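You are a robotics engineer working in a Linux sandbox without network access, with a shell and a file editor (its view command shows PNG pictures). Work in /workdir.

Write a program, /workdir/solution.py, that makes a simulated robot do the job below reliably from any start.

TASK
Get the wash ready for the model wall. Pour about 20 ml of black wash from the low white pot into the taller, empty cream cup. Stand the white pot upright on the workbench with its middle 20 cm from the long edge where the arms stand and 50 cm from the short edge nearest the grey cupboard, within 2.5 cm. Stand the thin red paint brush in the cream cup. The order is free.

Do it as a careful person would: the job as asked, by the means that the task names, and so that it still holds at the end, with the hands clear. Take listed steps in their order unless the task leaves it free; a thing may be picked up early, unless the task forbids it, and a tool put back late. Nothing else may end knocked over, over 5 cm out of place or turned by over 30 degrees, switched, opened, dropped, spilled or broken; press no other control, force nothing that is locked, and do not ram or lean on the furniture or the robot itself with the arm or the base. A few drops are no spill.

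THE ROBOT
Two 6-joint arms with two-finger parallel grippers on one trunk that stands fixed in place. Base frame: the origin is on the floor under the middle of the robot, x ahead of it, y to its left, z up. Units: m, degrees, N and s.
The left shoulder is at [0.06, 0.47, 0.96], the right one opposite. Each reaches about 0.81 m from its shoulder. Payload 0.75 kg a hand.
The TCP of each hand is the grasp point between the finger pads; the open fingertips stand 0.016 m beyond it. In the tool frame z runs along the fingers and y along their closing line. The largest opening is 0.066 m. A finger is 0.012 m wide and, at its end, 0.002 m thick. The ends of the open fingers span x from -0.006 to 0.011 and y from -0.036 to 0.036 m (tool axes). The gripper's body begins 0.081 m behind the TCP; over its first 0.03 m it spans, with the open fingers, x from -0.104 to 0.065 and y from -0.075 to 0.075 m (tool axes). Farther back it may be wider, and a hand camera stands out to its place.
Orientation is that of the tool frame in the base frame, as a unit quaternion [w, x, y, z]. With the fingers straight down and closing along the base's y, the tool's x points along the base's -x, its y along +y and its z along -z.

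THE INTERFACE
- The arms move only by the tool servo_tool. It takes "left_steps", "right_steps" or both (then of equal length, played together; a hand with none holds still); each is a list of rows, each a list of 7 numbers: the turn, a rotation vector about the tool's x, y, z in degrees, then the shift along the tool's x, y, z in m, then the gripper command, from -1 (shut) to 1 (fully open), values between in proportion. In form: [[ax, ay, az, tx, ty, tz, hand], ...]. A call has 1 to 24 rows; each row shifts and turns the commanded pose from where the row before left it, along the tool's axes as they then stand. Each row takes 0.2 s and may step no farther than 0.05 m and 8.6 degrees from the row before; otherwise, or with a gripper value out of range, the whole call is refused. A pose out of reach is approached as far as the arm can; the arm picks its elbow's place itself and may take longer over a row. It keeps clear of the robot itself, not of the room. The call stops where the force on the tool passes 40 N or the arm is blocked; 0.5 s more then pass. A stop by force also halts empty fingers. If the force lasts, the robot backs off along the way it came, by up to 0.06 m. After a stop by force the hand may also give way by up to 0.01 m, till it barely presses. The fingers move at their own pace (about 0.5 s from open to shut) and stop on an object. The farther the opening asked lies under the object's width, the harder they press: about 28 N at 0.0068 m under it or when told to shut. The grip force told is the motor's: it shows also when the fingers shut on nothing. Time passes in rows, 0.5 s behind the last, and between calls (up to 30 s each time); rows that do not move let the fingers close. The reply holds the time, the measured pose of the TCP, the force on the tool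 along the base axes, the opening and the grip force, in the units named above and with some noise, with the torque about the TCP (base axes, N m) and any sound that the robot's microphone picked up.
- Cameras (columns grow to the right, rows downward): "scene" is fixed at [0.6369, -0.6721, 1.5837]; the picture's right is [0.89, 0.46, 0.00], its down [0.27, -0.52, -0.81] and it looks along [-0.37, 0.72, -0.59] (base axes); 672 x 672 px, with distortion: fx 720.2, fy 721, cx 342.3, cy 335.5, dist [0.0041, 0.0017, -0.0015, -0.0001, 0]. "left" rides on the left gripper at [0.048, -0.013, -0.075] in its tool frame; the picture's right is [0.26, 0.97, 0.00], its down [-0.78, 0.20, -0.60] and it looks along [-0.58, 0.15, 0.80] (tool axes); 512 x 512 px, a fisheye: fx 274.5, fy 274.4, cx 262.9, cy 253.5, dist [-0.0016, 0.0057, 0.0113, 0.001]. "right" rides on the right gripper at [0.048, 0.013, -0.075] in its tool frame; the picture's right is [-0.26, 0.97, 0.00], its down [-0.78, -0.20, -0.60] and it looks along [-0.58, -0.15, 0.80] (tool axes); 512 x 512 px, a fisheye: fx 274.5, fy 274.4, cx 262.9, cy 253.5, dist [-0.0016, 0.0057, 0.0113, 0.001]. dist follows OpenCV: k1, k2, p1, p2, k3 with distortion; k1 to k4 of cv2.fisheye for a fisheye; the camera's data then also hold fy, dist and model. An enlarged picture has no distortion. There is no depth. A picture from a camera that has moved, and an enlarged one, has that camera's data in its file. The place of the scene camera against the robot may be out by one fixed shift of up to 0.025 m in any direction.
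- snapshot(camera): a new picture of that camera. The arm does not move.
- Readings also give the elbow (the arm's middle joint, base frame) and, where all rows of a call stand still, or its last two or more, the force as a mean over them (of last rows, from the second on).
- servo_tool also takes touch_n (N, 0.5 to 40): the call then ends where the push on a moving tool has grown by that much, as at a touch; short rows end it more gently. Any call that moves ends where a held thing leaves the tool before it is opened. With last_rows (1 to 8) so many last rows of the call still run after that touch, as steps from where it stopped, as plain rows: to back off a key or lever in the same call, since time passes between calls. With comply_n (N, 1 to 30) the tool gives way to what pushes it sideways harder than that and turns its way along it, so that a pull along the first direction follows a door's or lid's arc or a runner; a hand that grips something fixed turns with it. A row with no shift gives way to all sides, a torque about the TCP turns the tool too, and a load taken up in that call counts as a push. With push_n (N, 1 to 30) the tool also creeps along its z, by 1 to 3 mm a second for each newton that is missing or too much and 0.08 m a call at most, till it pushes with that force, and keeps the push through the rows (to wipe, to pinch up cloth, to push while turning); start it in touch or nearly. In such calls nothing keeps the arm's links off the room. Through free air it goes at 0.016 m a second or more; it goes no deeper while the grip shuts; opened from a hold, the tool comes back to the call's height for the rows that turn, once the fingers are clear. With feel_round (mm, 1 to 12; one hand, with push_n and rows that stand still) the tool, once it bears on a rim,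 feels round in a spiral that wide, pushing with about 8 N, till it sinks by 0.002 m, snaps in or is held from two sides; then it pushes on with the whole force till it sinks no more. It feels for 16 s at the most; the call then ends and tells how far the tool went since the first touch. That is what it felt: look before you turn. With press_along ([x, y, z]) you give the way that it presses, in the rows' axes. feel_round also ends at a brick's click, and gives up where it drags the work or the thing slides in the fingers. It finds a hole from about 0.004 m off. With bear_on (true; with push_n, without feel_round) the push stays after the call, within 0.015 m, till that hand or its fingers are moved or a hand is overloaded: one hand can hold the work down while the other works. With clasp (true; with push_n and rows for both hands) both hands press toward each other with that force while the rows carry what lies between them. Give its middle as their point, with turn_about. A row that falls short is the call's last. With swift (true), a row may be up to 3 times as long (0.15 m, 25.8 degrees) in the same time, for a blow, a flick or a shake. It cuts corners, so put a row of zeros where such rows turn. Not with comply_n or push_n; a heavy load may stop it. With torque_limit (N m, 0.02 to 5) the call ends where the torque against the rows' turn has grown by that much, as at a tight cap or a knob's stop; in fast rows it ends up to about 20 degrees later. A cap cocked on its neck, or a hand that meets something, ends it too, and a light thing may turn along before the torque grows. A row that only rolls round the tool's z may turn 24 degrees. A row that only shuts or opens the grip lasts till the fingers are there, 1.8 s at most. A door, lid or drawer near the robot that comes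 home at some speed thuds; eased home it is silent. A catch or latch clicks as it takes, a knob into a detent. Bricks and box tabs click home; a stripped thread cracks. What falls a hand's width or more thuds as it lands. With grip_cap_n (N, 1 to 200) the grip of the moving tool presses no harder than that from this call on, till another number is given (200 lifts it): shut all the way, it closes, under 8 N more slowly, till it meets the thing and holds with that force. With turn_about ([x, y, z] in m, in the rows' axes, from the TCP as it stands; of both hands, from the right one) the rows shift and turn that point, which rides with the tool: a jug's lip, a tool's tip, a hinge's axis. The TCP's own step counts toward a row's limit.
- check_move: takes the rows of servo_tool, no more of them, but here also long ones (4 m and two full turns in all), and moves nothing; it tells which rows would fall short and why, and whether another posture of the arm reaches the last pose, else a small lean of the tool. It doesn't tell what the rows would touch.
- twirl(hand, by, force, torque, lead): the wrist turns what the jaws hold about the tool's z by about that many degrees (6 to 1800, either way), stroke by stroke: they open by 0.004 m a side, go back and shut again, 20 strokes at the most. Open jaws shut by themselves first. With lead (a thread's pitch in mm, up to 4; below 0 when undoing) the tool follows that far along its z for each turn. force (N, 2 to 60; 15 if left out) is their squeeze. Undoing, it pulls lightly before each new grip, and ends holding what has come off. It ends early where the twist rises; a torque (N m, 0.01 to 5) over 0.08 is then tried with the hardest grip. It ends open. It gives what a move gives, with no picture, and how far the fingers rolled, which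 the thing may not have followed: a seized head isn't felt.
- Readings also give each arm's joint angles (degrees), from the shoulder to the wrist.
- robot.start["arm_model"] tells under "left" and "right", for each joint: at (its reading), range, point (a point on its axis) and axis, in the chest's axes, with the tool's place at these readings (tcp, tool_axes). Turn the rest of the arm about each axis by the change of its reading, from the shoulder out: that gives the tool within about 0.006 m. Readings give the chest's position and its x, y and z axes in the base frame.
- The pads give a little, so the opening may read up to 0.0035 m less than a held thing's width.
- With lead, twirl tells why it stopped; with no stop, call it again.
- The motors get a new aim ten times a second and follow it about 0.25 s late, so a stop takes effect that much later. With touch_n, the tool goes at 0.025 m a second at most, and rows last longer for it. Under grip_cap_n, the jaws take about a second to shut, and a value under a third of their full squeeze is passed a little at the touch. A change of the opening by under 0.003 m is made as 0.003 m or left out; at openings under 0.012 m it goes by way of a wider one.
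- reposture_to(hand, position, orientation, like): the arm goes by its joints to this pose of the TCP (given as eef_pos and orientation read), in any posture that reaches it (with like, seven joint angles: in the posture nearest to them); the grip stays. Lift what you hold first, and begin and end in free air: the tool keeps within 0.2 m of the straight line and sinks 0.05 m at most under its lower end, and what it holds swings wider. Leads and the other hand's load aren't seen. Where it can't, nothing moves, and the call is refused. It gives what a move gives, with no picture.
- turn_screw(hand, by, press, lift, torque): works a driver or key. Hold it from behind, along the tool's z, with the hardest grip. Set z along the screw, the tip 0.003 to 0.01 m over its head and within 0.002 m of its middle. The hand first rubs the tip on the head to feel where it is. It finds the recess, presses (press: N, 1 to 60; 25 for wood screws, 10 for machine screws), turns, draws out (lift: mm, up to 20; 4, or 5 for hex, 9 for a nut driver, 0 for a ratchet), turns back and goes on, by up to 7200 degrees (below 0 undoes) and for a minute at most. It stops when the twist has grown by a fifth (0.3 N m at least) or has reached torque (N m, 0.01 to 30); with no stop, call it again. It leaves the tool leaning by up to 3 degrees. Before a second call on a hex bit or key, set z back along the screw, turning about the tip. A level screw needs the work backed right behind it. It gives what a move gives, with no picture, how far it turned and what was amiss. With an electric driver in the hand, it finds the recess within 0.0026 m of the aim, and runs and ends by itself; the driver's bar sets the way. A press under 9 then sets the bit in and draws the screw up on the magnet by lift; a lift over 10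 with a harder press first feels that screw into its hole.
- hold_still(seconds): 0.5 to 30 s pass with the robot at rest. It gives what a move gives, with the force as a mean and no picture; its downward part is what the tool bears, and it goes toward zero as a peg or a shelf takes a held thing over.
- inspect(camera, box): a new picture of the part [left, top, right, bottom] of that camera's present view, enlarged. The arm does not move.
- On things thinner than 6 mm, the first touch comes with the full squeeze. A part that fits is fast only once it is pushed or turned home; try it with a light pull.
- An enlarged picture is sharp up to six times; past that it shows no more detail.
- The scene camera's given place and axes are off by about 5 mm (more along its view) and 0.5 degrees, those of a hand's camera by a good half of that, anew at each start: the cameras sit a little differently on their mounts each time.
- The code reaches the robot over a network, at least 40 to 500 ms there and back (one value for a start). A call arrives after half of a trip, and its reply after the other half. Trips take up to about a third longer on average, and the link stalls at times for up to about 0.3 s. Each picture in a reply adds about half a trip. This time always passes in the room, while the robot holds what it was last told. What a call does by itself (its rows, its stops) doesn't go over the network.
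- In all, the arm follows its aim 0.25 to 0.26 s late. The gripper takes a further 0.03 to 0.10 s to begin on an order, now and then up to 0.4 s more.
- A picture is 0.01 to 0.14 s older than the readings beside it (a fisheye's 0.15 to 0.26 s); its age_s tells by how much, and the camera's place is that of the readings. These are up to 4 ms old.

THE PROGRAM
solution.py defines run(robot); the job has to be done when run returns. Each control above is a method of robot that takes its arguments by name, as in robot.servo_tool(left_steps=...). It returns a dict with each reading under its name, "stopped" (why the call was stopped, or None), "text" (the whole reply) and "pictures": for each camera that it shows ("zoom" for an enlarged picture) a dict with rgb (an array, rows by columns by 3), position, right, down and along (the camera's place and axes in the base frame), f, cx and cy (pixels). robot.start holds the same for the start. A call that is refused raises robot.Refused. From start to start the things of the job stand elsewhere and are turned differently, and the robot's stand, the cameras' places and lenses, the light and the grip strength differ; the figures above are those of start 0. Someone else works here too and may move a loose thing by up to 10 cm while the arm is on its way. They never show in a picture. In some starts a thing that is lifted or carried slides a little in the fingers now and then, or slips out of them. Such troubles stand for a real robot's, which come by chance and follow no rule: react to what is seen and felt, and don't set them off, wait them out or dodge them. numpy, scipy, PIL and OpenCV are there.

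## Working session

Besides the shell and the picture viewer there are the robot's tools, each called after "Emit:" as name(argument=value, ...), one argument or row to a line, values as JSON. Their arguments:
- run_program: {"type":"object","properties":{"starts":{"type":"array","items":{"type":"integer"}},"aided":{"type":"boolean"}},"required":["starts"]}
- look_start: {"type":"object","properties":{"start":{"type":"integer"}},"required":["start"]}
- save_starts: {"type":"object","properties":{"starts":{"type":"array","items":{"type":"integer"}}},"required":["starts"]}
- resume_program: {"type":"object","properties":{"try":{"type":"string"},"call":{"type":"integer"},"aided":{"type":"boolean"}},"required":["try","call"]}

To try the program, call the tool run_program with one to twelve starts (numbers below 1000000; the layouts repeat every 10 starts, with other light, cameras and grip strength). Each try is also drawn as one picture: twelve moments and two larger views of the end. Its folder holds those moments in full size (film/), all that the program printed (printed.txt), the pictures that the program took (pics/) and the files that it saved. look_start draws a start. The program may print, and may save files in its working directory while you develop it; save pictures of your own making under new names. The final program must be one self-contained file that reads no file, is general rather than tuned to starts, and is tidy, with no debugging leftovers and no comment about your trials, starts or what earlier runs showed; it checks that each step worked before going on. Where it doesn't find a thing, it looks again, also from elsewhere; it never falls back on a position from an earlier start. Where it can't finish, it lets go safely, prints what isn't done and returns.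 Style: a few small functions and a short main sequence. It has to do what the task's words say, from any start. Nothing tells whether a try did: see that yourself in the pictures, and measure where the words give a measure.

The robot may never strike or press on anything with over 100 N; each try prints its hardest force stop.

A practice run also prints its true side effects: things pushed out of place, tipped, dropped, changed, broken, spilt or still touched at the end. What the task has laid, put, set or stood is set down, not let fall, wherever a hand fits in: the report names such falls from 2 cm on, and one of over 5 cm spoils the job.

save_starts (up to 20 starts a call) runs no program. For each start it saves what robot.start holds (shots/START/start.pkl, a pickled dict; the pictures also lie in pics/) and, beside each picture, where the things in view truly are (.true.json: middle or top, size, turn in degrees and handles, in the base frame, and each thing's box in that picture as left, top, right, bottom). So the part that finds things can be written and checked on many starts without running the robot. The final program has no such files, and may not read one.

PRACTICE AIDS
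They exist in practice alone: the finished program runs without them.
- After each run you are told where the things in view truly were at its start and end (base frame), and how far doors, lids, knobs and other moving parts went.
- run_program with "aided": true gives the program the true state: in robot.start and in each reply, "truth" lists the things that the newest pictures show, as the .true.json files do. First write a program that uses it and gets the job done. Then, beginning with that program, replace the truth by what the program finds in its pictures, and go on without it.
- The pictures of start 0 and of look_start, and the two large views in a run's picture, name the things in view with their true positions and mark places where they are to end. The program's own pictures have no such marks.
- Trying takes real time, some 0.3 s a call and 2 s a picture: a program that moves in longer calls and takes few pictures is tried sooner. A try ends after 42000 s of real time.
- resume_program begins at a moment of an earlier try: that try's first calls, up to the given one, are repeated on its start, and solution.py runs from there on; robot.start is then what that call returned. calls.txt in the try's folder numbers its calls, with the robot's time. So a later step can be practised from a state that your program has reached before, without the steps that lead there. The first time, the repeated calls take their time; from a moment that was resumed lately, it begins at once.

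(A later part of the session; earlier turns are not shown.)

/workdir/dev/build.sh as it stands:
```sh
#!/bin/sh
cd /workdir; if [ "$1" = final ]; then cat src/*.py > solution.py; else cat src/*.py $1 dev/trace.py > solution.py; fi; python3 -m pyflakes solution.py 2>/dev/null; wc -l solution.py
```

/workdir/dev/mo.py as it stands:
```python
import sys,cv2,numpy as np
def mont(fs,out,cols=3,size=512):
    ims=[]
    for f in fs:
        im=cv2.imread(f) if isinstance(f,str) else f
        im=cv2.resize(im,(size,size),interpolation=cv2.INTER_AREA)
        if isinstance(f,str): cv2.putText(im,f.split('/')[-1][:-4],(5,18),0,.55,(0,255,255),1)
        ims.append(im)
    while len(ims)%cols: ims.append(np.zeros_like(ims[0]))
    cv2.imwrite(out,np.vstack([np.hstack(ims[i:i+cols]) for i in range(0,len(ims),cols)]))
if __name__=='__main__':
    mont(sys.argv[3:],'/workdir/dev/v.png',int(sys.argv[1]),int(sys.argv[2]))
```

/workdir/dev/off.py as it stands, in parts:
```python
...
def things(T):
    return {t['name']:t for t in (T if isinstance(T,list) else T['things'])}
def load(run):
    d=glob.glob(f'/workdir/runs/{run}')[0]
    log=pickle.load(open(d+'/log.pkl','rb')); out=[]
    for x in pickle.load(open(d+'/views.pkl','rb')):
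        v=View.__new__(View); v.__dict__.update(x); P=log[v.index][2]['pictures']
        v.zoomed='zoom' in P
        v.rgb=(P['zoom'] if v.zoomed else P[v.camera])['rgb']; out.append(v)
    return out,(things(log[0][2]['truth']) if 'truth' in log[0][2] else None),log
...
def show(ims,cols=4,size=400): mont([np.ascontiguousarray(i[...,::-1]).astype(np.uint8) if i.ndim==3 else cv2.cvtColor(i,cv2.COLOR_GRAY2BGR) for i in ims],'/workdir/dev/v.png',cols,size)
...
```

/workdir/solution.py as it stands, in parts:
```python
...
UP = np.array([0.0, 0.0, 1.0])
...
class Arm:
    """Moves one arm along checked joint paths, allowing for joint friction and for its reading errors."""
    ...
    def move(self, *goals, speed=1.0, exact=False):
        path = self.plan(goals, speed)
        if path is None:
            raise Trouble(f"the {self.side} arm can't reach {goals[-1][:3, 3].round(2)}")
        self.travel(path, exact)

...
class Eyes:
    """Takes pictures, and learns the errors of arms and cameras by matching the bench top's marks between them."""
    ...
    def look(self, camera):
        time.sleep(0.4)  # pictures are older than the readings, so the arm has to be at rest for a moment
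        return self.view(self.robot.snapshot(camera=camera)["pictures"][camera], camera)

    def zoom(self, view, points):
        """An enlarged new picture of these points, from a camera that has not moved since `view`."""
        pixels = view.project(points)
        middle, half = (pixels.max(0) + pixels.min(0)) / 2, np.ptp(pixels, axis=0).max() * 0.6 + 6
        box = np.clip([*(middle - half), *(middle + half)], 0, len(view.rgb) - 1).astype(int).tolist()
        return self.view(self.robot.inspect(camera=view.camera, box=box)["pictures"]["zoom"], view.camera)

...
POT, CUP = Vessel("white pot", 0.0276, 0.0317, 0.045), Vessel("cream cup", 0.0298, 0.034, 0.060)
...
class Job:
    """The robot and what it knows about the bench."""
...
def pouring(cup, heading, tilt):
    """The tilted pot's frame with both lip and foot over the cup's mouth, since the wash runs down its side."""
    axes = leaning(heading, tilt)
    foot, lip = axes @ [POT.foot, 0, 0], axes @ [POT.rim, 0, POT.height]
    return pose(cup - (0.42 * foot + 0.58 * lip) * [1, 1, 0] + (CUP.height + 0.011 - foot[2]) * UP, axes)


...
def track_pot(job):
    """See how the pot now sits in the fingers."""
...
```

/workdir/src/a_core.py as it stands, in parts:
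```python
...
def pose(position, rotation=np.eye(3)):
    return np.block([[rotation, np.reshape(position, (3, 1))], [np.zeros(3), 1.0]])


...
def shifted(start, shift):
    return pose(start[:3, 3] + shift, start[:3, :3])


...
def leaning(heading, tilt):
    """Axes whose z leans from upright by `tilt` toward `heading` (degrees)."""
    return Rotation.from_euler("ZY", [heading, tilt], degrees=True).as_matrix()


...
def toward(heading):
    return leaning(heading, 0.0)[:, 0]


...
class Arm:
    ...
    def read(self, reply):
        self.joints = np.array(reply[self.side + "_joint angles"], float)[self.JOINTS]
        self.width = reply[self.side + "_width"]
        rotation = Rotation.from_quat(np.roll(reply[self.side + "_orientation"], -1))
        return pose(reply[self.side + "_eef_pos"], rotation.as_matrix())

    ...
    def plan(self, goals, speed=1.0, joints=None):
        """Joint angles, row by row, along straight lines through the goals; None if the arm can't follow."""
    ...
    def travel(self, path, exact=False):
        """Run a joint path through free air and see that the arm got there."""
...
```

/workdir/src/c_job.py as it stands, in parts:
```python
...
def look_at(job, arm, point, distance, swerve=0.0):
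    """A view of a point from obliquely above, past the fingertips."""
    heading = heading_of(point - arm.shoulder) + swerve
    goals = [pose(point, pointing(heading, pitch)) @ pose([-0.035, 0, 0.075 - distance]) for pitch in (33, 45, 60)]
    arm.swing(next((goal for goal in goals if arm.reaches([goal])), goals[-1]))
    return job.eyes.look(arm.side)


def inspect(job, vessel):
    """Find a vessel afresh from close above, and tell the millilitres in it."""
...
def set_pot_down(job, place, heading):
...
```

```bash
cd /workdir && cat > dev/pn.sh <<'E'
#!/bin/sh
# pour notes of a run
awk '/< plan_pot/{p=1} /< inspect/{if(p){print; p=0; n++; if(n>='${2:-1}')exit}} p' runs/$1/notes.txt | grep -v '^>' | grep -v '   fit' | sed 's/ q \[.*w / w /; s/array//g; s/np.float64//; s/  */ /g; s/\([0-9]\.[0-9]\)[0-9][0-9][0-9]\([],]\)/\1\2/g' | cut -c1-130
E
chmod +x dev/pn.sh; dev/pn.sh 012_start31; dev/pn.sh 012_start35 3 | grep -v mv | awk '/track_pot/{printf "%s ", $NF; next} {print}'
```

```text
< plan_pot 2.1s (([ 30. , -1.155 , -24.5, -107.3]), ([26.6, 40.6, 57.9]))
 mv 53 left 156.6 [0.6 0.248 1.005] err [-0.3 -1.6 0.4] [-0.1 0.2 -0.4] w 0.0661
 mv 54 left 158.4 [0.6 0.247 0.966] err [-0.4 -2.3 1.2] [-0. 0.1 -0.4] w 0.0661
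 mv 55 left 159.3 [0.6 0.248 0.963] err [-0.3 -1.9 -1.1] [-0.2 -0. -0. ] w 0.0661
 mv 56 left 160.3 [0.601 0.249 0.963] err [-0. -0.5 -1.2] [0. 0. 0.] w 0.0661
 mv 58 left 163.0 [0.602 0.25 0.931] err [1.2 0.4 1.6] [ 0.1 -0. -0. ] w 0.0661
 mv 59 left 163.9 [0.601 0.25 0.929] err [0.8 1. 0. ] [0.2 0. 0.1] w 0.0661
 mv 61 left 166.5 [0.6 0.25 0.893] err [-0.5 0.4 -0.8] [-0. -0.1 -0.1] w 0.0661
 mv 63 left 168.7 [0.612 0.249 0.894] err [-0.4 -0.3 -0.1] [ 0.1 0.2 -0. ] w 0.0661
 mv 65 left 171.9 [0.633 0.25 0.894] err [ 0.4 1.4 -0.4] [0.2 0.3 0.1] w 0.0661
< track_pot 0.4s (([ 1.8, -0.246 , 36.4]), ([ -0.5, -28. , 0.1]), 'tilt', (1.8))
 mv 68 left 176.1 [0.633 0.249 0.91 ] err [-0.3 0.5 -5.6] [0.3 0.5 0.2] w 0.0581
< track_pot 0.2s (([ 2.0, -0.3, 36.9]), ([ -0.6, -26.9, 0.1]), 'tilt', (0.7))
 mv 70 left 180.3 [0.634 0.248 1.005] err [ 1. -0.4 -5.6] [ 0.3 0.4 -0.2] w 0.0581
< track_pot 0.2s (([ 2.2, -0.3, 37.0]), ([ -0.6, -26.1, 0.1]), 'tilt', (0.4))
 mv 73 left 192.3 [0.422 0.238 1.007] err [ 0.2 0.1 -3.2] [0.5 0.3 0.3] w 0.0581
< track_pot 0.2s (([ 1.9, -0.1, 36.4]), ([ -1. , -25.9, 0.2]), 'tilt', (0.1))
 mv 75 left 197.6 [0.418 0.222 0.974] err [0.5 0.2 1.2] [ 0.1 -0.3 0.2] w 0.0574
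< cup_stays 0.1s True
< track_pot 0.3s (([ 2.9, -0.6, 35.9]), ([ -1.2, -25.7, 0.3]), 'tilt', (26.6))
 mv 79 left 202.4 [0.415 0.218 0.973] err [-1. -0.1 0.2] [-0. -0. 0.1] w 0.0574
< track_pot 0.2s (([ 3.404 , -0.5, 35.8]), ([ -1.3, -24.8, 0.3]), 'tilt', (32.8))
 mv 81 left 206.2 [0.415 0.216 0.973] err [-0.5 -0.2 0.9] [-0. -0.2 0. ] w 0.0574
< track_pot 0.2s (([ 3.441 , -0.6, 36.5]), ([ -1.4, -24.7, 0.3]), 'tilt', (37.6))
 mv 83 left 209.7 [0.414 0.214 0.972] err [-0.5 -0.7 -0.1] [-0.2 -0.1 0.1] w 0.0574
< track_pot 0.2s (([ 3.2, -0.8, 36.0]), ([ -1. , -25.2, 0.2]), 'tilt', (42.1))
 mv 85 left 213.0 [0.414 0.213 0.972] err [0.2 0. 0.7] [-0.2 -0. 0.1] w 0.0574
< track_pot 0.2s (([ 3.4, -0.7, 35.8]), ([ -1. , -24.4, 0.2]), 'tilt', (44.9))
 mv 87 left 216.9 [0.413 0.211 0.97 ] err [-0.3 -0.3 -0.5] [ 0.2 0.2 -0.1] w 0.0574
< track_pot 0.3s (([ 3.0, -0.4, 35.82 ]), ([ -1.3, -25.2, 0.3]), 'tilt', (50.8))
 mv 89 left 220.3 [0.413 0.211 0.969] err [ 0.1 1. -1. ] [ 0.2 0.1 -0. ] w 0.0574
< track_pot 0.3s (([ 3.1, -0.9, 35.5]), ([ -1.5, -24.8, 0.3]), 'tilt', (53.7))
 mv 91 left 222.7 [0.414 0.211 0.97 ] err [ 0.8 0.4 -0.3] [-0.3 0. -0.2] w 0.0574
< track_pot 0.3s (([ 3.1, -0.6, 35.9]), ([ -1.6, -24.3, 0.3]), 'tilt', (53.1))
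 mv 94 left 229.9 [0.417 0.221 0.969] err [ 0.4 0.3 -3.5] [ 0.5 0. -0.2] w 0.0574
 mv 96 left 236.0 [0.422 0.238 1.008] err [-0.1 1. -2.8] [ 0.4 -0.1 0.1] w 0.0574
< track_pot 0.2s (([ 2.8, 0.8, 35.3]), ([ -1.5, -24.9, 0.3]), 'tilt', (1.1))
 mv 99 left 245.9 [0.552 0.246 1.009] err [-2.2 1. -1.1] [ 0.3 0.2 -0.1] w 0.0574
 mv 100 left 246.9 [0.553 0.244 1.01 ] err [-1.3 -1.4 -0.7] [ 0. 0.2 -0.2] w 0.0574
 mv 101 left 247.9 [0.556 0.245 1.013] err [ 1.8 -0. 2.3] [-0.3 -0.1 0.3] w 0.0574
 mv 102 left 248.9 [0.556 0.246 1.01 ] err [ 1.3 0.5 -0. ] [ 0. -0.3 0.2] w 0.0574
< track_pot 0.2s (([ 3.3, -0.2, 37.558 ]), ([ -0.8, -25.5, 0.2]), 'tilt', (0.7))
 mv 104 left 252.4 [0.555 0.243 0.939] err [ 0.2 -0.3 1.8] [-0.2 0.3 0.1] w 0.0574
< track_pot 0.2s (([ 3.3, -0.9, 36.3]), ([ -0.5, -25.3, 0.1]), 'tilt', (0.5))
 mv 106 left 255.3 [0.554 0.243 0.909] err [-0.5 -0. 0.7] [-0.4 0.3 0.1] w 0.0574
STOP 107 stopped in row 12 (left hand): the force on the tool changed by as much as was asked; the commanded pose now lies on the 
 mv 107 left 258.4 [0.555 0.242 0.895] err [ 1.7 -1.4 16.2] [-0.1 -0.5 0. ] w 0.0574
 mv 109 left 262.1 [0.54 0.249 0.908] err [ 4. -1.6 1.6] [-0.5 -0.8 0.4] w 0.0661
 mv 110 left 264.3 [0.539 0.249 0.998] err [-0.3 0. -2.3] [-0.2 -0.5 0.2] w 0.0661
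 mv 111 left 266.7 [0.391 0.218 1.027] err [ 1.3 -1.4 2. ] [-0.1 -1.2 0.3] w 0.0661
< inspect 0.4s ('cream cup', (18.13960180121886), ([0.4, 0.2, 0.858 ]), None)
< plan_pot 1.1s (([ 20. , -4.694 , 13.9, -122.09 ]), ([29.0, 43.0, 61.6]))
(0.7)) (0.8)) (0.2)) (0.5)) < cup_stays 0.1s True
(29.7)) (35.7)) (40.1)) (45.2)) (49.2)) (53.4)) (57.3)) (57.7)) (0.6)) (0.9)) (0.1)) STOP 110 stopped in row 8 (left hand): the force on the tool changed by as much as was asked; the commanded pose now lies on the r
< inspect 0.5s ('cream cup', (17.38121249008355), ([0.35 , 0.098, 0.859]), None)
< plan_pot 1.0s (([ 20. , 3.8, 13.9, -122.0]), ([42.5, 56.5, 63.0]))
(1.5)) (0.3)) (0.2)) (0.4)) < cup_stays 0.1s True
(42.0)) (49.5)) (52.5)) (53.2)) (55.0)) (57.5)) (59.2)) (58.9)) (0.4)) (1.4)) (0.6)) STOP 177 stopped in row 2 (left hand): the force on the tool changed by as much as was asked; the commanded pose now lies on the r
< inspect 0.4s ('cream cup', (17.886681527608502), ([0.3, 0.0, 0.8]), None)
< plan_pot 1.0s (([ 20. , 3.0, 13.9, -122.0]), ([46.4, 60.4, 66.6]))
(0.9)) (0.3)) (0.2)) (0.3)) < cup_stays 0.1s True
(46.4)) (53.6)) (55.1)) (56.9)) (58.5)) (60.8)) (62.1)) (62.7)) (0.7)) (1.5)) (0.2)) STOP 240 stopped in row 10 (left hand): the force on the tool changed by as much as was asked; the commanded pose now lies on the 
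< inspect 0.3s ('cream cup', (24.759098707377493), ([0.3, 0.0, 0.8]), None)
```

View /workdir/runs/012_start31/film.png

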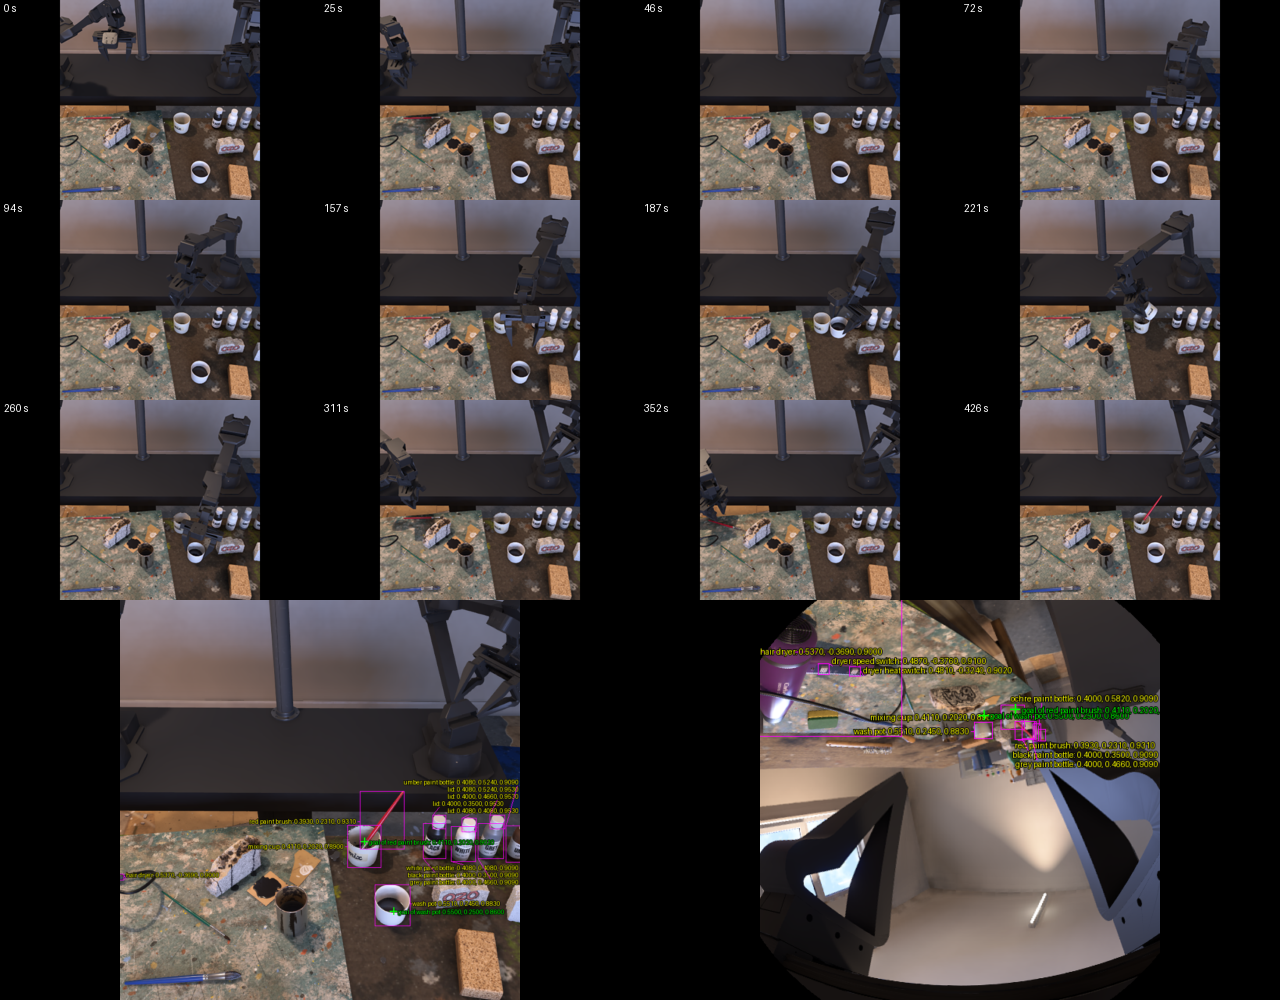

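```bash
cd /workdir && cat > dev/t8.py <<'E'
exec(open('dev/off.py').read())
V,T,log=load('012_start35'); o=[]
for i,(n,k,r) in enumerate(log):
    if 'truth' in r and (150<i<180 or 210<i<245) and n!='snapshot':
        t=things(r['truth']).get('wash pot')
        if t: o.append((i,n[0],t['tilt']))
print(o); print([ (i,r['text'][-200:]) for i,(n,k,r) in enumerate(log) if 'sound' in r.get('text','') or 'heard' in r.get('text','')][:5])
Z=[v for v in V if v.zoomed]; print([(v.index,v.camera) for v in Z])
V2,_,_=load('012_start31'); Z2=[v for v in V2 if v.zoomed]; print([(v.index,v.camera) for v in Z2])
show([v.rgb for v in Z[2:10]]+[Z[-2].rgb]+[v.rgb for v in Z2[2:5]],4,380)
E
python3 dev/t8.py
```

```text
[(152, 's', 56), (154, 's', 58), (156, 's', 60), (158, 's', 60), (159, 'h', 60), (161, 's', 35), (162, 'h', 35), (163, 's', 2), (165, 's', 1), (166, 's', 2), (167, 's', 2), (168, 's', 2), (170, 's', 1), (171, 's', 1), (172, 's', 1), (174, 's', 1), (175, 's', 2), (176, 's', 1), (177, 's', 1), (178, 's', 0), (179, 's', 0), (212, 's', 54), (213, 's', 54), (215, 's', 56), (217, 's', 58), (219, 's', 60), (221, 's', 63), (223, 's', 64), (225, 's', 65), (226, 'h', 65), (228, 's', 40), (229, 'h', 40), (230, 's', 2), (232, 's', 2), (233, 's', 3), (234, 's', 3), (236, 's', 2), (237, 's', 2), (239, 's', 2), (240, 's', 1), (241, 's', 0), (242, 's', 0), (243, 's', 0), (244, 's', 0)]
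[]
[(50, 'left'), (53, 'left'), (82, 'scene'), (116, 'left'), (119, 'left'), (144, 'scene'), (183, 'left'), (186, 'left'), (210, 'scene'), (246, 'left'), (255, 'left'), (264, 'left'), (273, 'left'), (282, 'left'), (333, 'left')]
[(49, 'left'), (52, 'left'), (77, 'scene'), (113, 'left'), (122, 'left'), (174, 'left')]
```

View /workdir/dev/v.png

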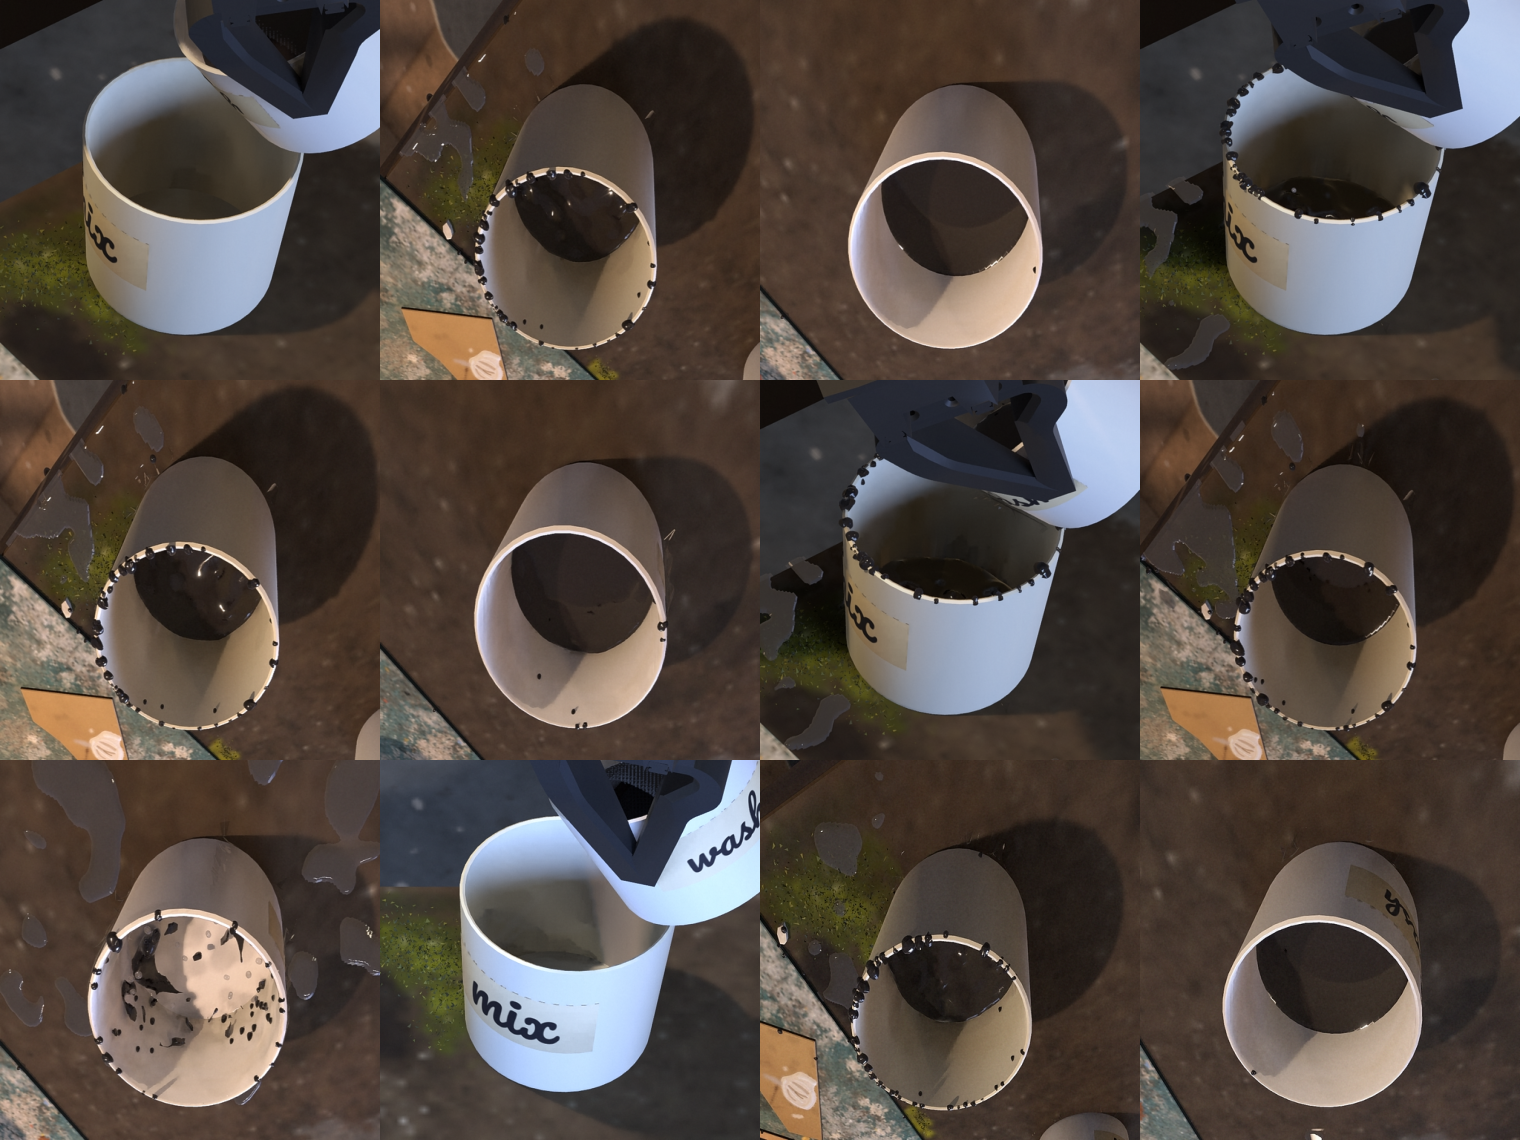

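```bash
cd /workdir && cat > dev/resume.py <<'E'
"""resume.py RUN CALL -> dev/state.py holding the job's state after that call"""
import sys,pickle,os,time,base64,zlib,numpy as np
run,N=sys.argv[1],int(sys.argv[2]); d='/workdir/runs/'+run
log=pickle.load(open(d+'/log.pkl','rb')); src=open(d+'/solution.py').read().split('# ---- development harness')[0]
time.sleep=lambda s:None
class Done(BaseException): pass
class Fake:
    class Refused(Exception): pass
    def __init__(s): s.i=0; s.start=log[0][2]
    def __getattr__(s,n):
        def c(**k):
            if s.i==N: raise Done
            s.i+=1; assert log[s.i][0]==n,(s.i,n,log[s.i][0]); return log[s.i][2]
        return c
G={}; exec(src,G); J=[]; init=G['Job'].__init__
G['Job'].__init__=lambda s,r:(init(s,r),J.append(s))[0]
assert log[N+1][0] in('snapshot','inspect'),'next call must be a picture'
try: G['run'](Fake())
except Done: pass
j=J[0]; L=lambda x:x.tolist() if isinstance(x,np.ndarray) else x
S={'arms':{a.side:{k:L(v) for k,v in a.__dict__.items() if k!='robot'} for a in(j.left,j.right)},'errors':L(j.eyes.errors),'places':[L(j.places[G[n]]) for n in('POT','CUP')],'spot':L(j.spot),'clutter':L(j.clutter[::3].round(3)),'hold':L(j.pot_hold)}
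open('/workdir/dev/state.py','w').write('''
def restore(robot):
    import json, zlib, base64
    S = json.loads(zlib.decompress(base64.b64decode(%r)))
    A = lambda x: np.array(x) if isinstance(x, list) else x
    job = Job.__new__(Job); job.robot = robot
    for side, d in S['arms'].items():
        a = Arm.__new__(Arm); a.__dict__.update({k: A(v) for k, v in d.items()}); a.robot = robot; setattr(job, side, a)
    job.eyes = Eyes(robot, job.left, job.right); job.eyes.errors = A(S['errors'])
    job.places = {POT: A(S['places'][0]), CUP: A(S['places'][1])}; job.spot = A(S['spot']); job.clutter = A(S['clutter']); job.pot_hold = A(S['hold']); job.brush_pick = None
    return job
'''%base64.b64encode(zlib.compress(__import__('json').dumps(S).encode())).decode())
E
grep -n '' runs/012_start31/calls.txt | sed -n '72,75p' | cut -c1-100; time python3 dev/resume.py 012_start31 73
cat > dev/exp.py <<'E'

def run(robot):
    job = restore(robot); arm, cup, h = job.left, job.places[CUP], -107.3
    track_pot(job)
    arm.move(*(pouring(cup, h, a) @ job.pot_hold for a in (10, 20, 33)), speed=.3, exact=True); track_pot(job)
    s = job.eyes.look("scene"); box = cup + .06 * UP + np.array(list(product((-.028, .028), repeat=3)))
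    for a in np.arange(36, 57, 2):
        arm.move(pouring(cup, h, a) @ job.pot_hold, speed=.1); job.eyes.zoom(s, box)
    job.robot.hold_still(seconds=2.0); job.eyes.zoom(s, box)
    job.robot.hold_still(seconds=2.0); job.eyes.zoom(s, box)
    arm.move(pouring(cup, h, 31) @ job.pot_hold, speed=.4); job.eyes.zoom(s, box); job.eyes.zoom(s, box)
    job.eyes.zoom(s, cup + np.array(list(product((-.06, .06), repeat=3))))
E
dev/build.sh "dev/state.py dev/exp.py"
```

```text
72:72 186.9 s servo_tool
73:73 192.3 s servo_tool
74:74 192.9 s snapshot
75:75 197.6 s servo_tool
1048 solution.py
real	1m2.171s
user	1m20.057s
sys	0m0.994s
```

Emit:
resume_program(
  try="012_start31",
  call=73,
  aided=true,
)

```text
start 31: the program ran to its end; ended at 234 s after 36 calls; force stops 0; side effects: spilled 4 ml or g; wash pot is still touched; something was spilt; picture: runs/013_start31/film.png
truly, at the start (base frame, m): wash pot middle [0.632, 0.251, 0.883], turned -136.0 degrees; mixing cup middle [0.411, 0.202, 0.89], turned 54.0 degrees; workbench top [0.75, -0.09, 0.86], turned 90.0 degrees; red paint brush middle [0.359, -0.132, 0.867], turned 91.0 degrees; lid middle [0.408, 0.408, 0.953], turned 77.0 degrees; lid middle [0.4, 0.35, 0.953], turned 65.0 degrees; lid middle [0.4, 0.466, 0.953], turned 89.0 degrees; lid middle [0.408, 0.524, 0.953], turned 101.0 degrees; white paint bottle middle [0.408, 0.408, 0.909], turned 77.0 degrees; black paint bottle middle [0.4, 0.35, 0.909], turned 65.0 degrees; grey paint bottle middle [0.4, 0.466, 0.909], turned 89.0 degrees; lid middle [0.4, 0.582, 0.953], turned 113.0 degrees; umber paint bottle middle [0.408, 0.524, 0.909], turned 101.0 degrees; small model wall middle [0.52, 0.38, 0.889], turned -84.0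 degrees; model wall middle [0.456, -0.05, 0.895], turned 137.0 degrees; ochre paint bottle middle [0.4, 0.582, 0.909], turned 113.0 degrees
truly, at the end (base frame, m): wash pot middle [0.418, 0.229, 0.962], turned 125.0 degrees; mixing cup middle [0.411, 0.202, 0.89], turned 54.0 degrees; workbench top [0.75, -0.09, 0.86], turned 90.0 degrees; red paint brush middle [0.359, -0.132, 0.867], turned 91.0 degrees; lid middle [0.4, 0.35, 0.953], turned 65.0 degrees; foam offcut middle [0.38, 0.132, 0.861], turned 140.0 degrees; black paint bottle middle [0.4, 0.35, 0.909], turned 65.0 degrees; long palette middle [0.443, 0.084, 0.864], turned 90.0 degrees; lid middle [0.408, 0.408, 0.953], turned 77.0 degrees; white paint bottle middle [0.408, 0.408, 0.909], turned 77.0 degrees; small model wall middle [0.52, 0.38, 0.889], turned -84.0 degrees; rinse tin middle [0.578, 0.065, 0.901], turned 90.0 degrees; lid middle [0.4, 0.466, 0.953], turned 89.0 degrees; square palette middle [0.498, 0.012, 0.864], turned 90.0 degrees; grey paint bottle middle [0.4, 0.466, 0.909], turned 89.0 degrees; model wall middle [0.456, -0.05, 0.895], turned 137.0 degrees
```

```bash
cd /workdir && python3 dev/mo.py 4 380 runs/013_start31/pics/*zoom.png
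```

```text
(no output)
```

View /workdir/dev/v.png

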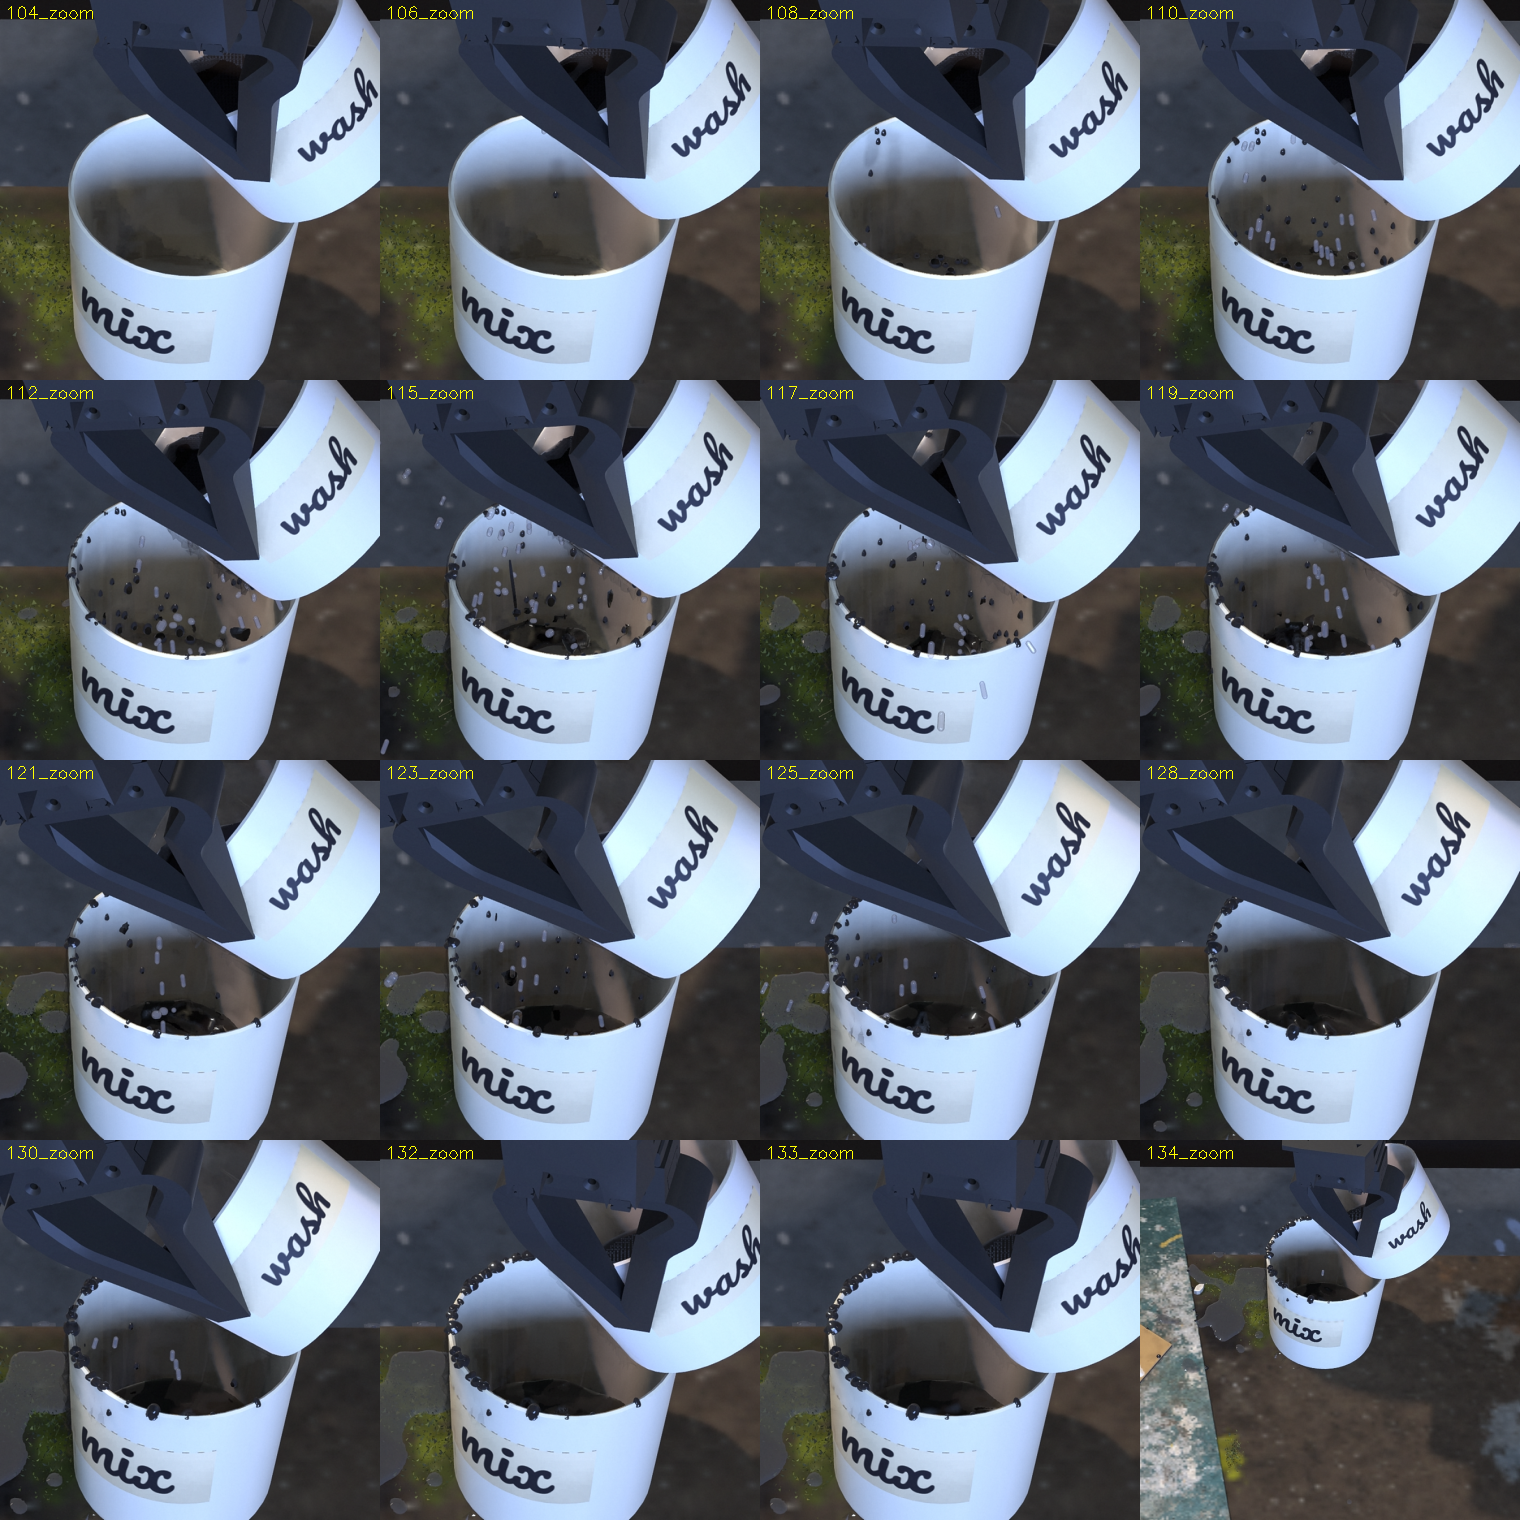

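```bash
cd /workdir && cat > dev/exp.tpl <<'E'

AHEAD, CLEAR, FIRST, LAST, ROWS, HOLD = PARAMS
def pouring(cup, heading, tilt):
    axes = leaning(heading, tilt)
    foot, lip = axes @ [POT.foot, 0, 0], axes @ [POT.rim, 0, POT.height]
    return pose(cup + AHEAD * toward(heading) - lip * [1, 1, 0] + (CUP.height + CLEAR - foot[2]) * UP, axes)
def run(robot):
    job = restore(robot); arm, cup, h = job.left, job.places[CUP], HEAD
    track_pot(job)
    arm.move(*(shifted(pouring(cup, h, a), .004 * UP) @ job.pot_hold for a in (10, 20, FIRST - 3)), speed=.3, exact=True); track_pot(job)
    arm.move(pouring(cup, h, FIRST) @ job.pot_hold, speed=.3, exact=True)
    angles = [*np.linspace(FIRST, LAST, ROWS + 1)[1:], *[LAST] * HOLD, *np.linspace(LAST, FIRST, 4)[1:]]
    arm.travel(arm.plan([pouring(cup, h, a) @ job.pot_hold for a in angles], 3))
    job.robot.hold_still(seconds=2.0)
    set_pot_down(job, job.spot, -24)
    inspect(job, POT); inspect(job, CUP); inspect(job, CUP); look_at(job, arm, cup + [.1, .15, .1], .25)
    job.eyes.zoom(job.eyes.look("scene"), cup + np.array(list(product((-.05, .05), repeat=3))))
E
cat > dev/var.sh <<'E'
#!/bin/sh
cd /workdir; sed "s/PARAMS/$1/; s/, HEAD/, ${2:--107.3}/" dev/exp.tpl > dev/exp.py; dev/build.sh "dev/state.py dev/exp.py" >/dev/null
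E
chmod +x dev/var.sh; dev/var.sh "0.0, 0.005, 32, 56, 3, 8"
```

```text
(no output)
```

Emit:
resume_program(
  try="012_start31",
  call=73,
  aided=true,
)

```text
start 31: the program ran to its end; ended at 249 s after 32 calls; force stops 0; side effects: none; picture: runs/014_start31/film.png
truly, at the start (base frame, m): wash pot middle [0.632, 0.251, 0.883], turned -136.0 degrees; mixing cup middle [0.411, 0.202, 0.89], turned 54.0 degrees; workbench top [0.75, -0.09, 0.86], turned 90.0 degrees; red paint brush middle [0.359, -0.132, 0.867], turned 91.0 degrees; lid middle [0.408, 0.408, 0.953], turned 77.0 degrees; lid middle [0.4, 0.35, 0.953], turned 65.0 degrees; lid middle [0.4, 0.466, 0.953], turned 89.0 degrees; lid middle [0.408, 0.524, 0.953], turned 101.0 degrees; white paint bottle middle [0.408, 0.408, 0.909], turned 77.0 degrees; black paint bottle middle [0.4, 0.35, 0.909], turned 65.0 degrees; grey paint bottle middle [0.4, 0.466, 0.909], turned 89.0 degrees; lid middle [0.4, 0.582, 0.953], turned 113.0 degrees; umber paint bottle middle [0.408, 0.524, 0.909], turned 101.0 degrees; small model wall middle [0.52, 0.38, 0.889], turned -84.0 degrees; model wall middle [0.456, -0.05, 0.895], turned 137.0 degrees; ochre paint bottle middle [0.4, 0.582, 0.909], turned 113.0 degrees
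truly, at the end (base frame, m): wash pot middle [0.552, 0.247, 0.883], turned -157.0 degrees; mixing cup middle [0.411, 0.202, 0.89], turned 54.0 degrees; workbench top [0.75, -0.09, 0.86], turned 90.0 degrees; red paint brush middle [0.359, -0.132, 0.867], turned 91.0 degrees; lid middle [0.4, 0.35, 0.953], turned 65.0 degrees; lid middle [0.408, 0.408, 0.953], turned 77.0 degrees; lid middle [0.4, 0.466, 0.953], turned 89.0 degrees; black paint bottle middle [0.4, 0.35, 0.909], turned 65.0 degrees; white paint bottle middle [0.408, 0.408, 0.909], turned 77.0 degrees; lid middle [0.408, 0.524, 0.953], turned 101.0 degrees; grey paint bottle middle [0.4, 0.466, 0.909], turned 89.0 degrees; small model wall middle [0.52, 0.38, 0.889], turned -84.0 degrees; umber paint bottle middle [0.408, 0.524, 0.909], turned 101.0 degrees; bare foam block middle [0.56, 0.52, 0.892], turned -102.0 degrees; dryer speed switch middle [0.487, -0.376, 0.91], slid to 0.0 (shut 0.0, open 0.02); ochre paint bottle middle [0.4, 0.582, 0.909], turned 113.0 degrees
truly, parts that move: dryer speed switch slides from 0 (shut) to 20 (open) mm: 0 at the start, 0 to 0 on the way, 0 at the end
pot 21.3; cup 21.4; cup 22.2;
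```

```bash
cd /workdir && dev/var.sh "0.003, 0.005, 32, 56, 24, 5"
```

```text
(no output)
```

Emit:
resume_program(
  try="012_start31",
  call=73,
  aided=true,
)

```text
start 31: the program ran to its end; ended at 255 s after 36 calls; force stops 0; side effects: none; picture: runs/015_start31/film.png
truly, at the start (base frame, m): wash pot middle [0.632, 0.251, 0.883], turned -136.0 degrees; mixing cup middle [0.411, 0.202, 0.89], turned 54.0 degrees; workbench top [0.75, -0.09, 0.86], turned 90.0 degrees; red paint brush middle [0.359, -0.132, 0.867], turned 91.0 degrees; lid middle [0.408, 0.408, 0.953], turned 77.0 degrees; lid middle [0.4, 0.35, 0.953], turned 65.0 degrees; lid middle [0.4, 0.466, 0.953], turned 89.0 degrees; lid middle [0.408, 0.524, 0.953], turned 101.0 degrees; white paint bottle middle [0.408, 0.408, 0.909], turned 77.0 degrees; black paint bottle middle [0.4, 0.35, 0.909], turned 65.0 degrees; grey paint bottle middle [0.4, 0.466, 0.909], turned 89.0 degrees; lid middle [0.4, 0.582, 0.953], turned 113.0 degrees; umber paint bottle middle [0.408, 0.524, 0.909], turned 101.0 degrees; small model wall middle [0.52, 0.38, 0.889], turned -84.0 degrees; model wall middle [0.456, -0.05, 0.895], turned 137.0 degrees; ochre paint bottle middle [0.4, 0.582, 0.909], turned 113.0 degrees
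truly, at the end (base frame, m): wash pot middle [0.546, 0.25, 0.883], turned -155.0 degrees; mixing cup middle [0.411, 0.202, 0.89], turned 54.0 degrees; workbench top [0.75, -0.09, 0.86], turned 90.0 degrees; red paint brush middle [0.359, -0.132, 0.867], turned 91.0 degrees; lid middle [0.4, 0.35, 0.953], turned 65.0 degrees; lid middle [0.408, 0.408, 0.953], turned 77.0 degrees; lid middle [0.4, 0.466, 0.953], turned 89.0 degrees; black paint bottle middle [0.4, 0.35, 0.909], turned 65.0 degrees; white paint bottle middle [0.408, 0.408, 0.909], turned 77.0 degrees; lid middle [0.408, 0.524, 0.953], turned 101.0 degrees; grey paint bottle middle [0.4, 0.466, 0.909], turned 89.0 degrees; small model wall middle [0.52, 0.38, 0.889], turned -84.0 degrees; umber paint bottle middle [0.408, 0.524, 0.909], turned 101.0 degrees; dryer speed switch middle [0.487, -0.376, 0.91], slid to 0.0 (shut 0.0, open 0.02); bare foam block middle [0.56, 0.52, 0.892], turned -102.0 degrees; ochre paint bottle middle [0.4, 0.582, 0.909], turned 113.0 degrees
truly, parts that move: dryer speed switch slides from 0 (shut) to 20 (open) mm: 0 at the start, 0 to 0 on the way, 0 at the end; dryer heat switch slides from 0 (shut) to 20 (open) mm: 10 at the start, 10 to 10 on the way, 10 at the end
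pot 21.1; cup 21.9; cup 22.2;
```

```bash
cd /workdir && dev/var.sh "-0.008, 0.005, 32, 56, 12, 5"
```

```text
(no output)
```

Emit:
resume_program(
  try="012_start31",
  call=73,
  aided=true,
)

```text
start 31: the program ran to its end; ended at 252 s after 33 calls; force stops 0; side effects: none; picture: runs/016_start31/film.png
truly, at the start (base frame, m): wash pot middle [0.632, 0.251, 0.883], turned -136.0 degrees; mixing cup middle [0.411, 0.202, 0.89], turned 54.0 degrees; workbench top [0.75, -0.09, 0.86], turned 90.0 degrees; red paint brush middle [0.359, -0.132, 0.867], turned 91.0 degrees; lid middle [0.408, 0.408, 0.953], turned 77.0 degrees; lid middle [0.4, 0.35, 0.953], turned 65.0 degrees; lid middle [0.4, 0.466, 0.953], turned 89.0 degrees; lid middle [0.408, 0.524, 0.953], turned 101.0 degrees; white paint bottle middle [0.408, 0.408, 0.909], turned 77.0 degrees; black paint bottle middle [0.4, 0.35, 0.909], turned 65.0 degrees; grey paint bottle middle [0.4, 0.466, 0.909], turned 89.0 degrees; lid middle [0.4, 0.582, 0.953], turned 113.0 degrees; umber paint bottle middle [0.408, 0.524, 0.909], turned 101.0 degrees; small model wall middle [0.52, 0.38, 0.889], turned -84.0 degrees; model wall middle [0.456, -0.05, 0.895], turned 137.0 degrees; ochre paint bottle middle [0.4, 0.582, 0.909], turned 113.0 degrees
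truly, at the end (base frame, m): wash pot middle [0.553, 0.247, 0.883], turned -159.0 degrees; mixing cup middle [0.411, 0.202, 0.89], turned 54.0 degrees; workbench top [0.75, -0.09, 0.86], turned 90.0 degrees; red paint brush middle [0.359, -0.132, 0.867], turned 91.0 degrees; lid middle [0.4, 0.35, 0.953], turned 65.0 degrees; lid middle [0.408, 0.408, 0.953], turned 77.0 degrees; lid middle [0.4, 0.466, 0.953], turned 89.0 degrees; black paint bottle middle [0.4, 0.35, 0.909], turned 65.0 degrees; white paint bottle middle [0.408, 0.408, 0.909], turned 77.0 degrees; lid middle [0.408, 0.524, 0.953], turned 101.0 degrees; grey paint bottle middle [0.4, 0.466, 0.909], turned 89.0 degrees; small model wall middle [0.52, 0.38, 0.889], turned -84.0 degrees; umber paint bottle middle [0.408, 0.524, 0.909], turned 101.0 degrees; dryer speed switch middle [0.487, -0.376, 0.91], slid to 0.0 (shut 0.0, open 0.02); bare foam block middle [0.56, 0.52, 0.892], turned -102.0 degrees; ochre paint bottle middle [0.4, 0.582, 0.909], turned 113.0 degrees
truly, parts that move: dryer speed switch slides from 0 (shut) to 20 (open) mm: 0 at the start, 0 to 0 on the way, 0 at the end
pot 22.2; cup 19.4; cup 20.7;
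```

```bash
cd /workdir && python3 dev/mo.py 6 280 $(for r in 014 015 016; do ls runs/${r}_start31/pics/*zoom.png | tail -2; done)
```

```text
(no output)
```

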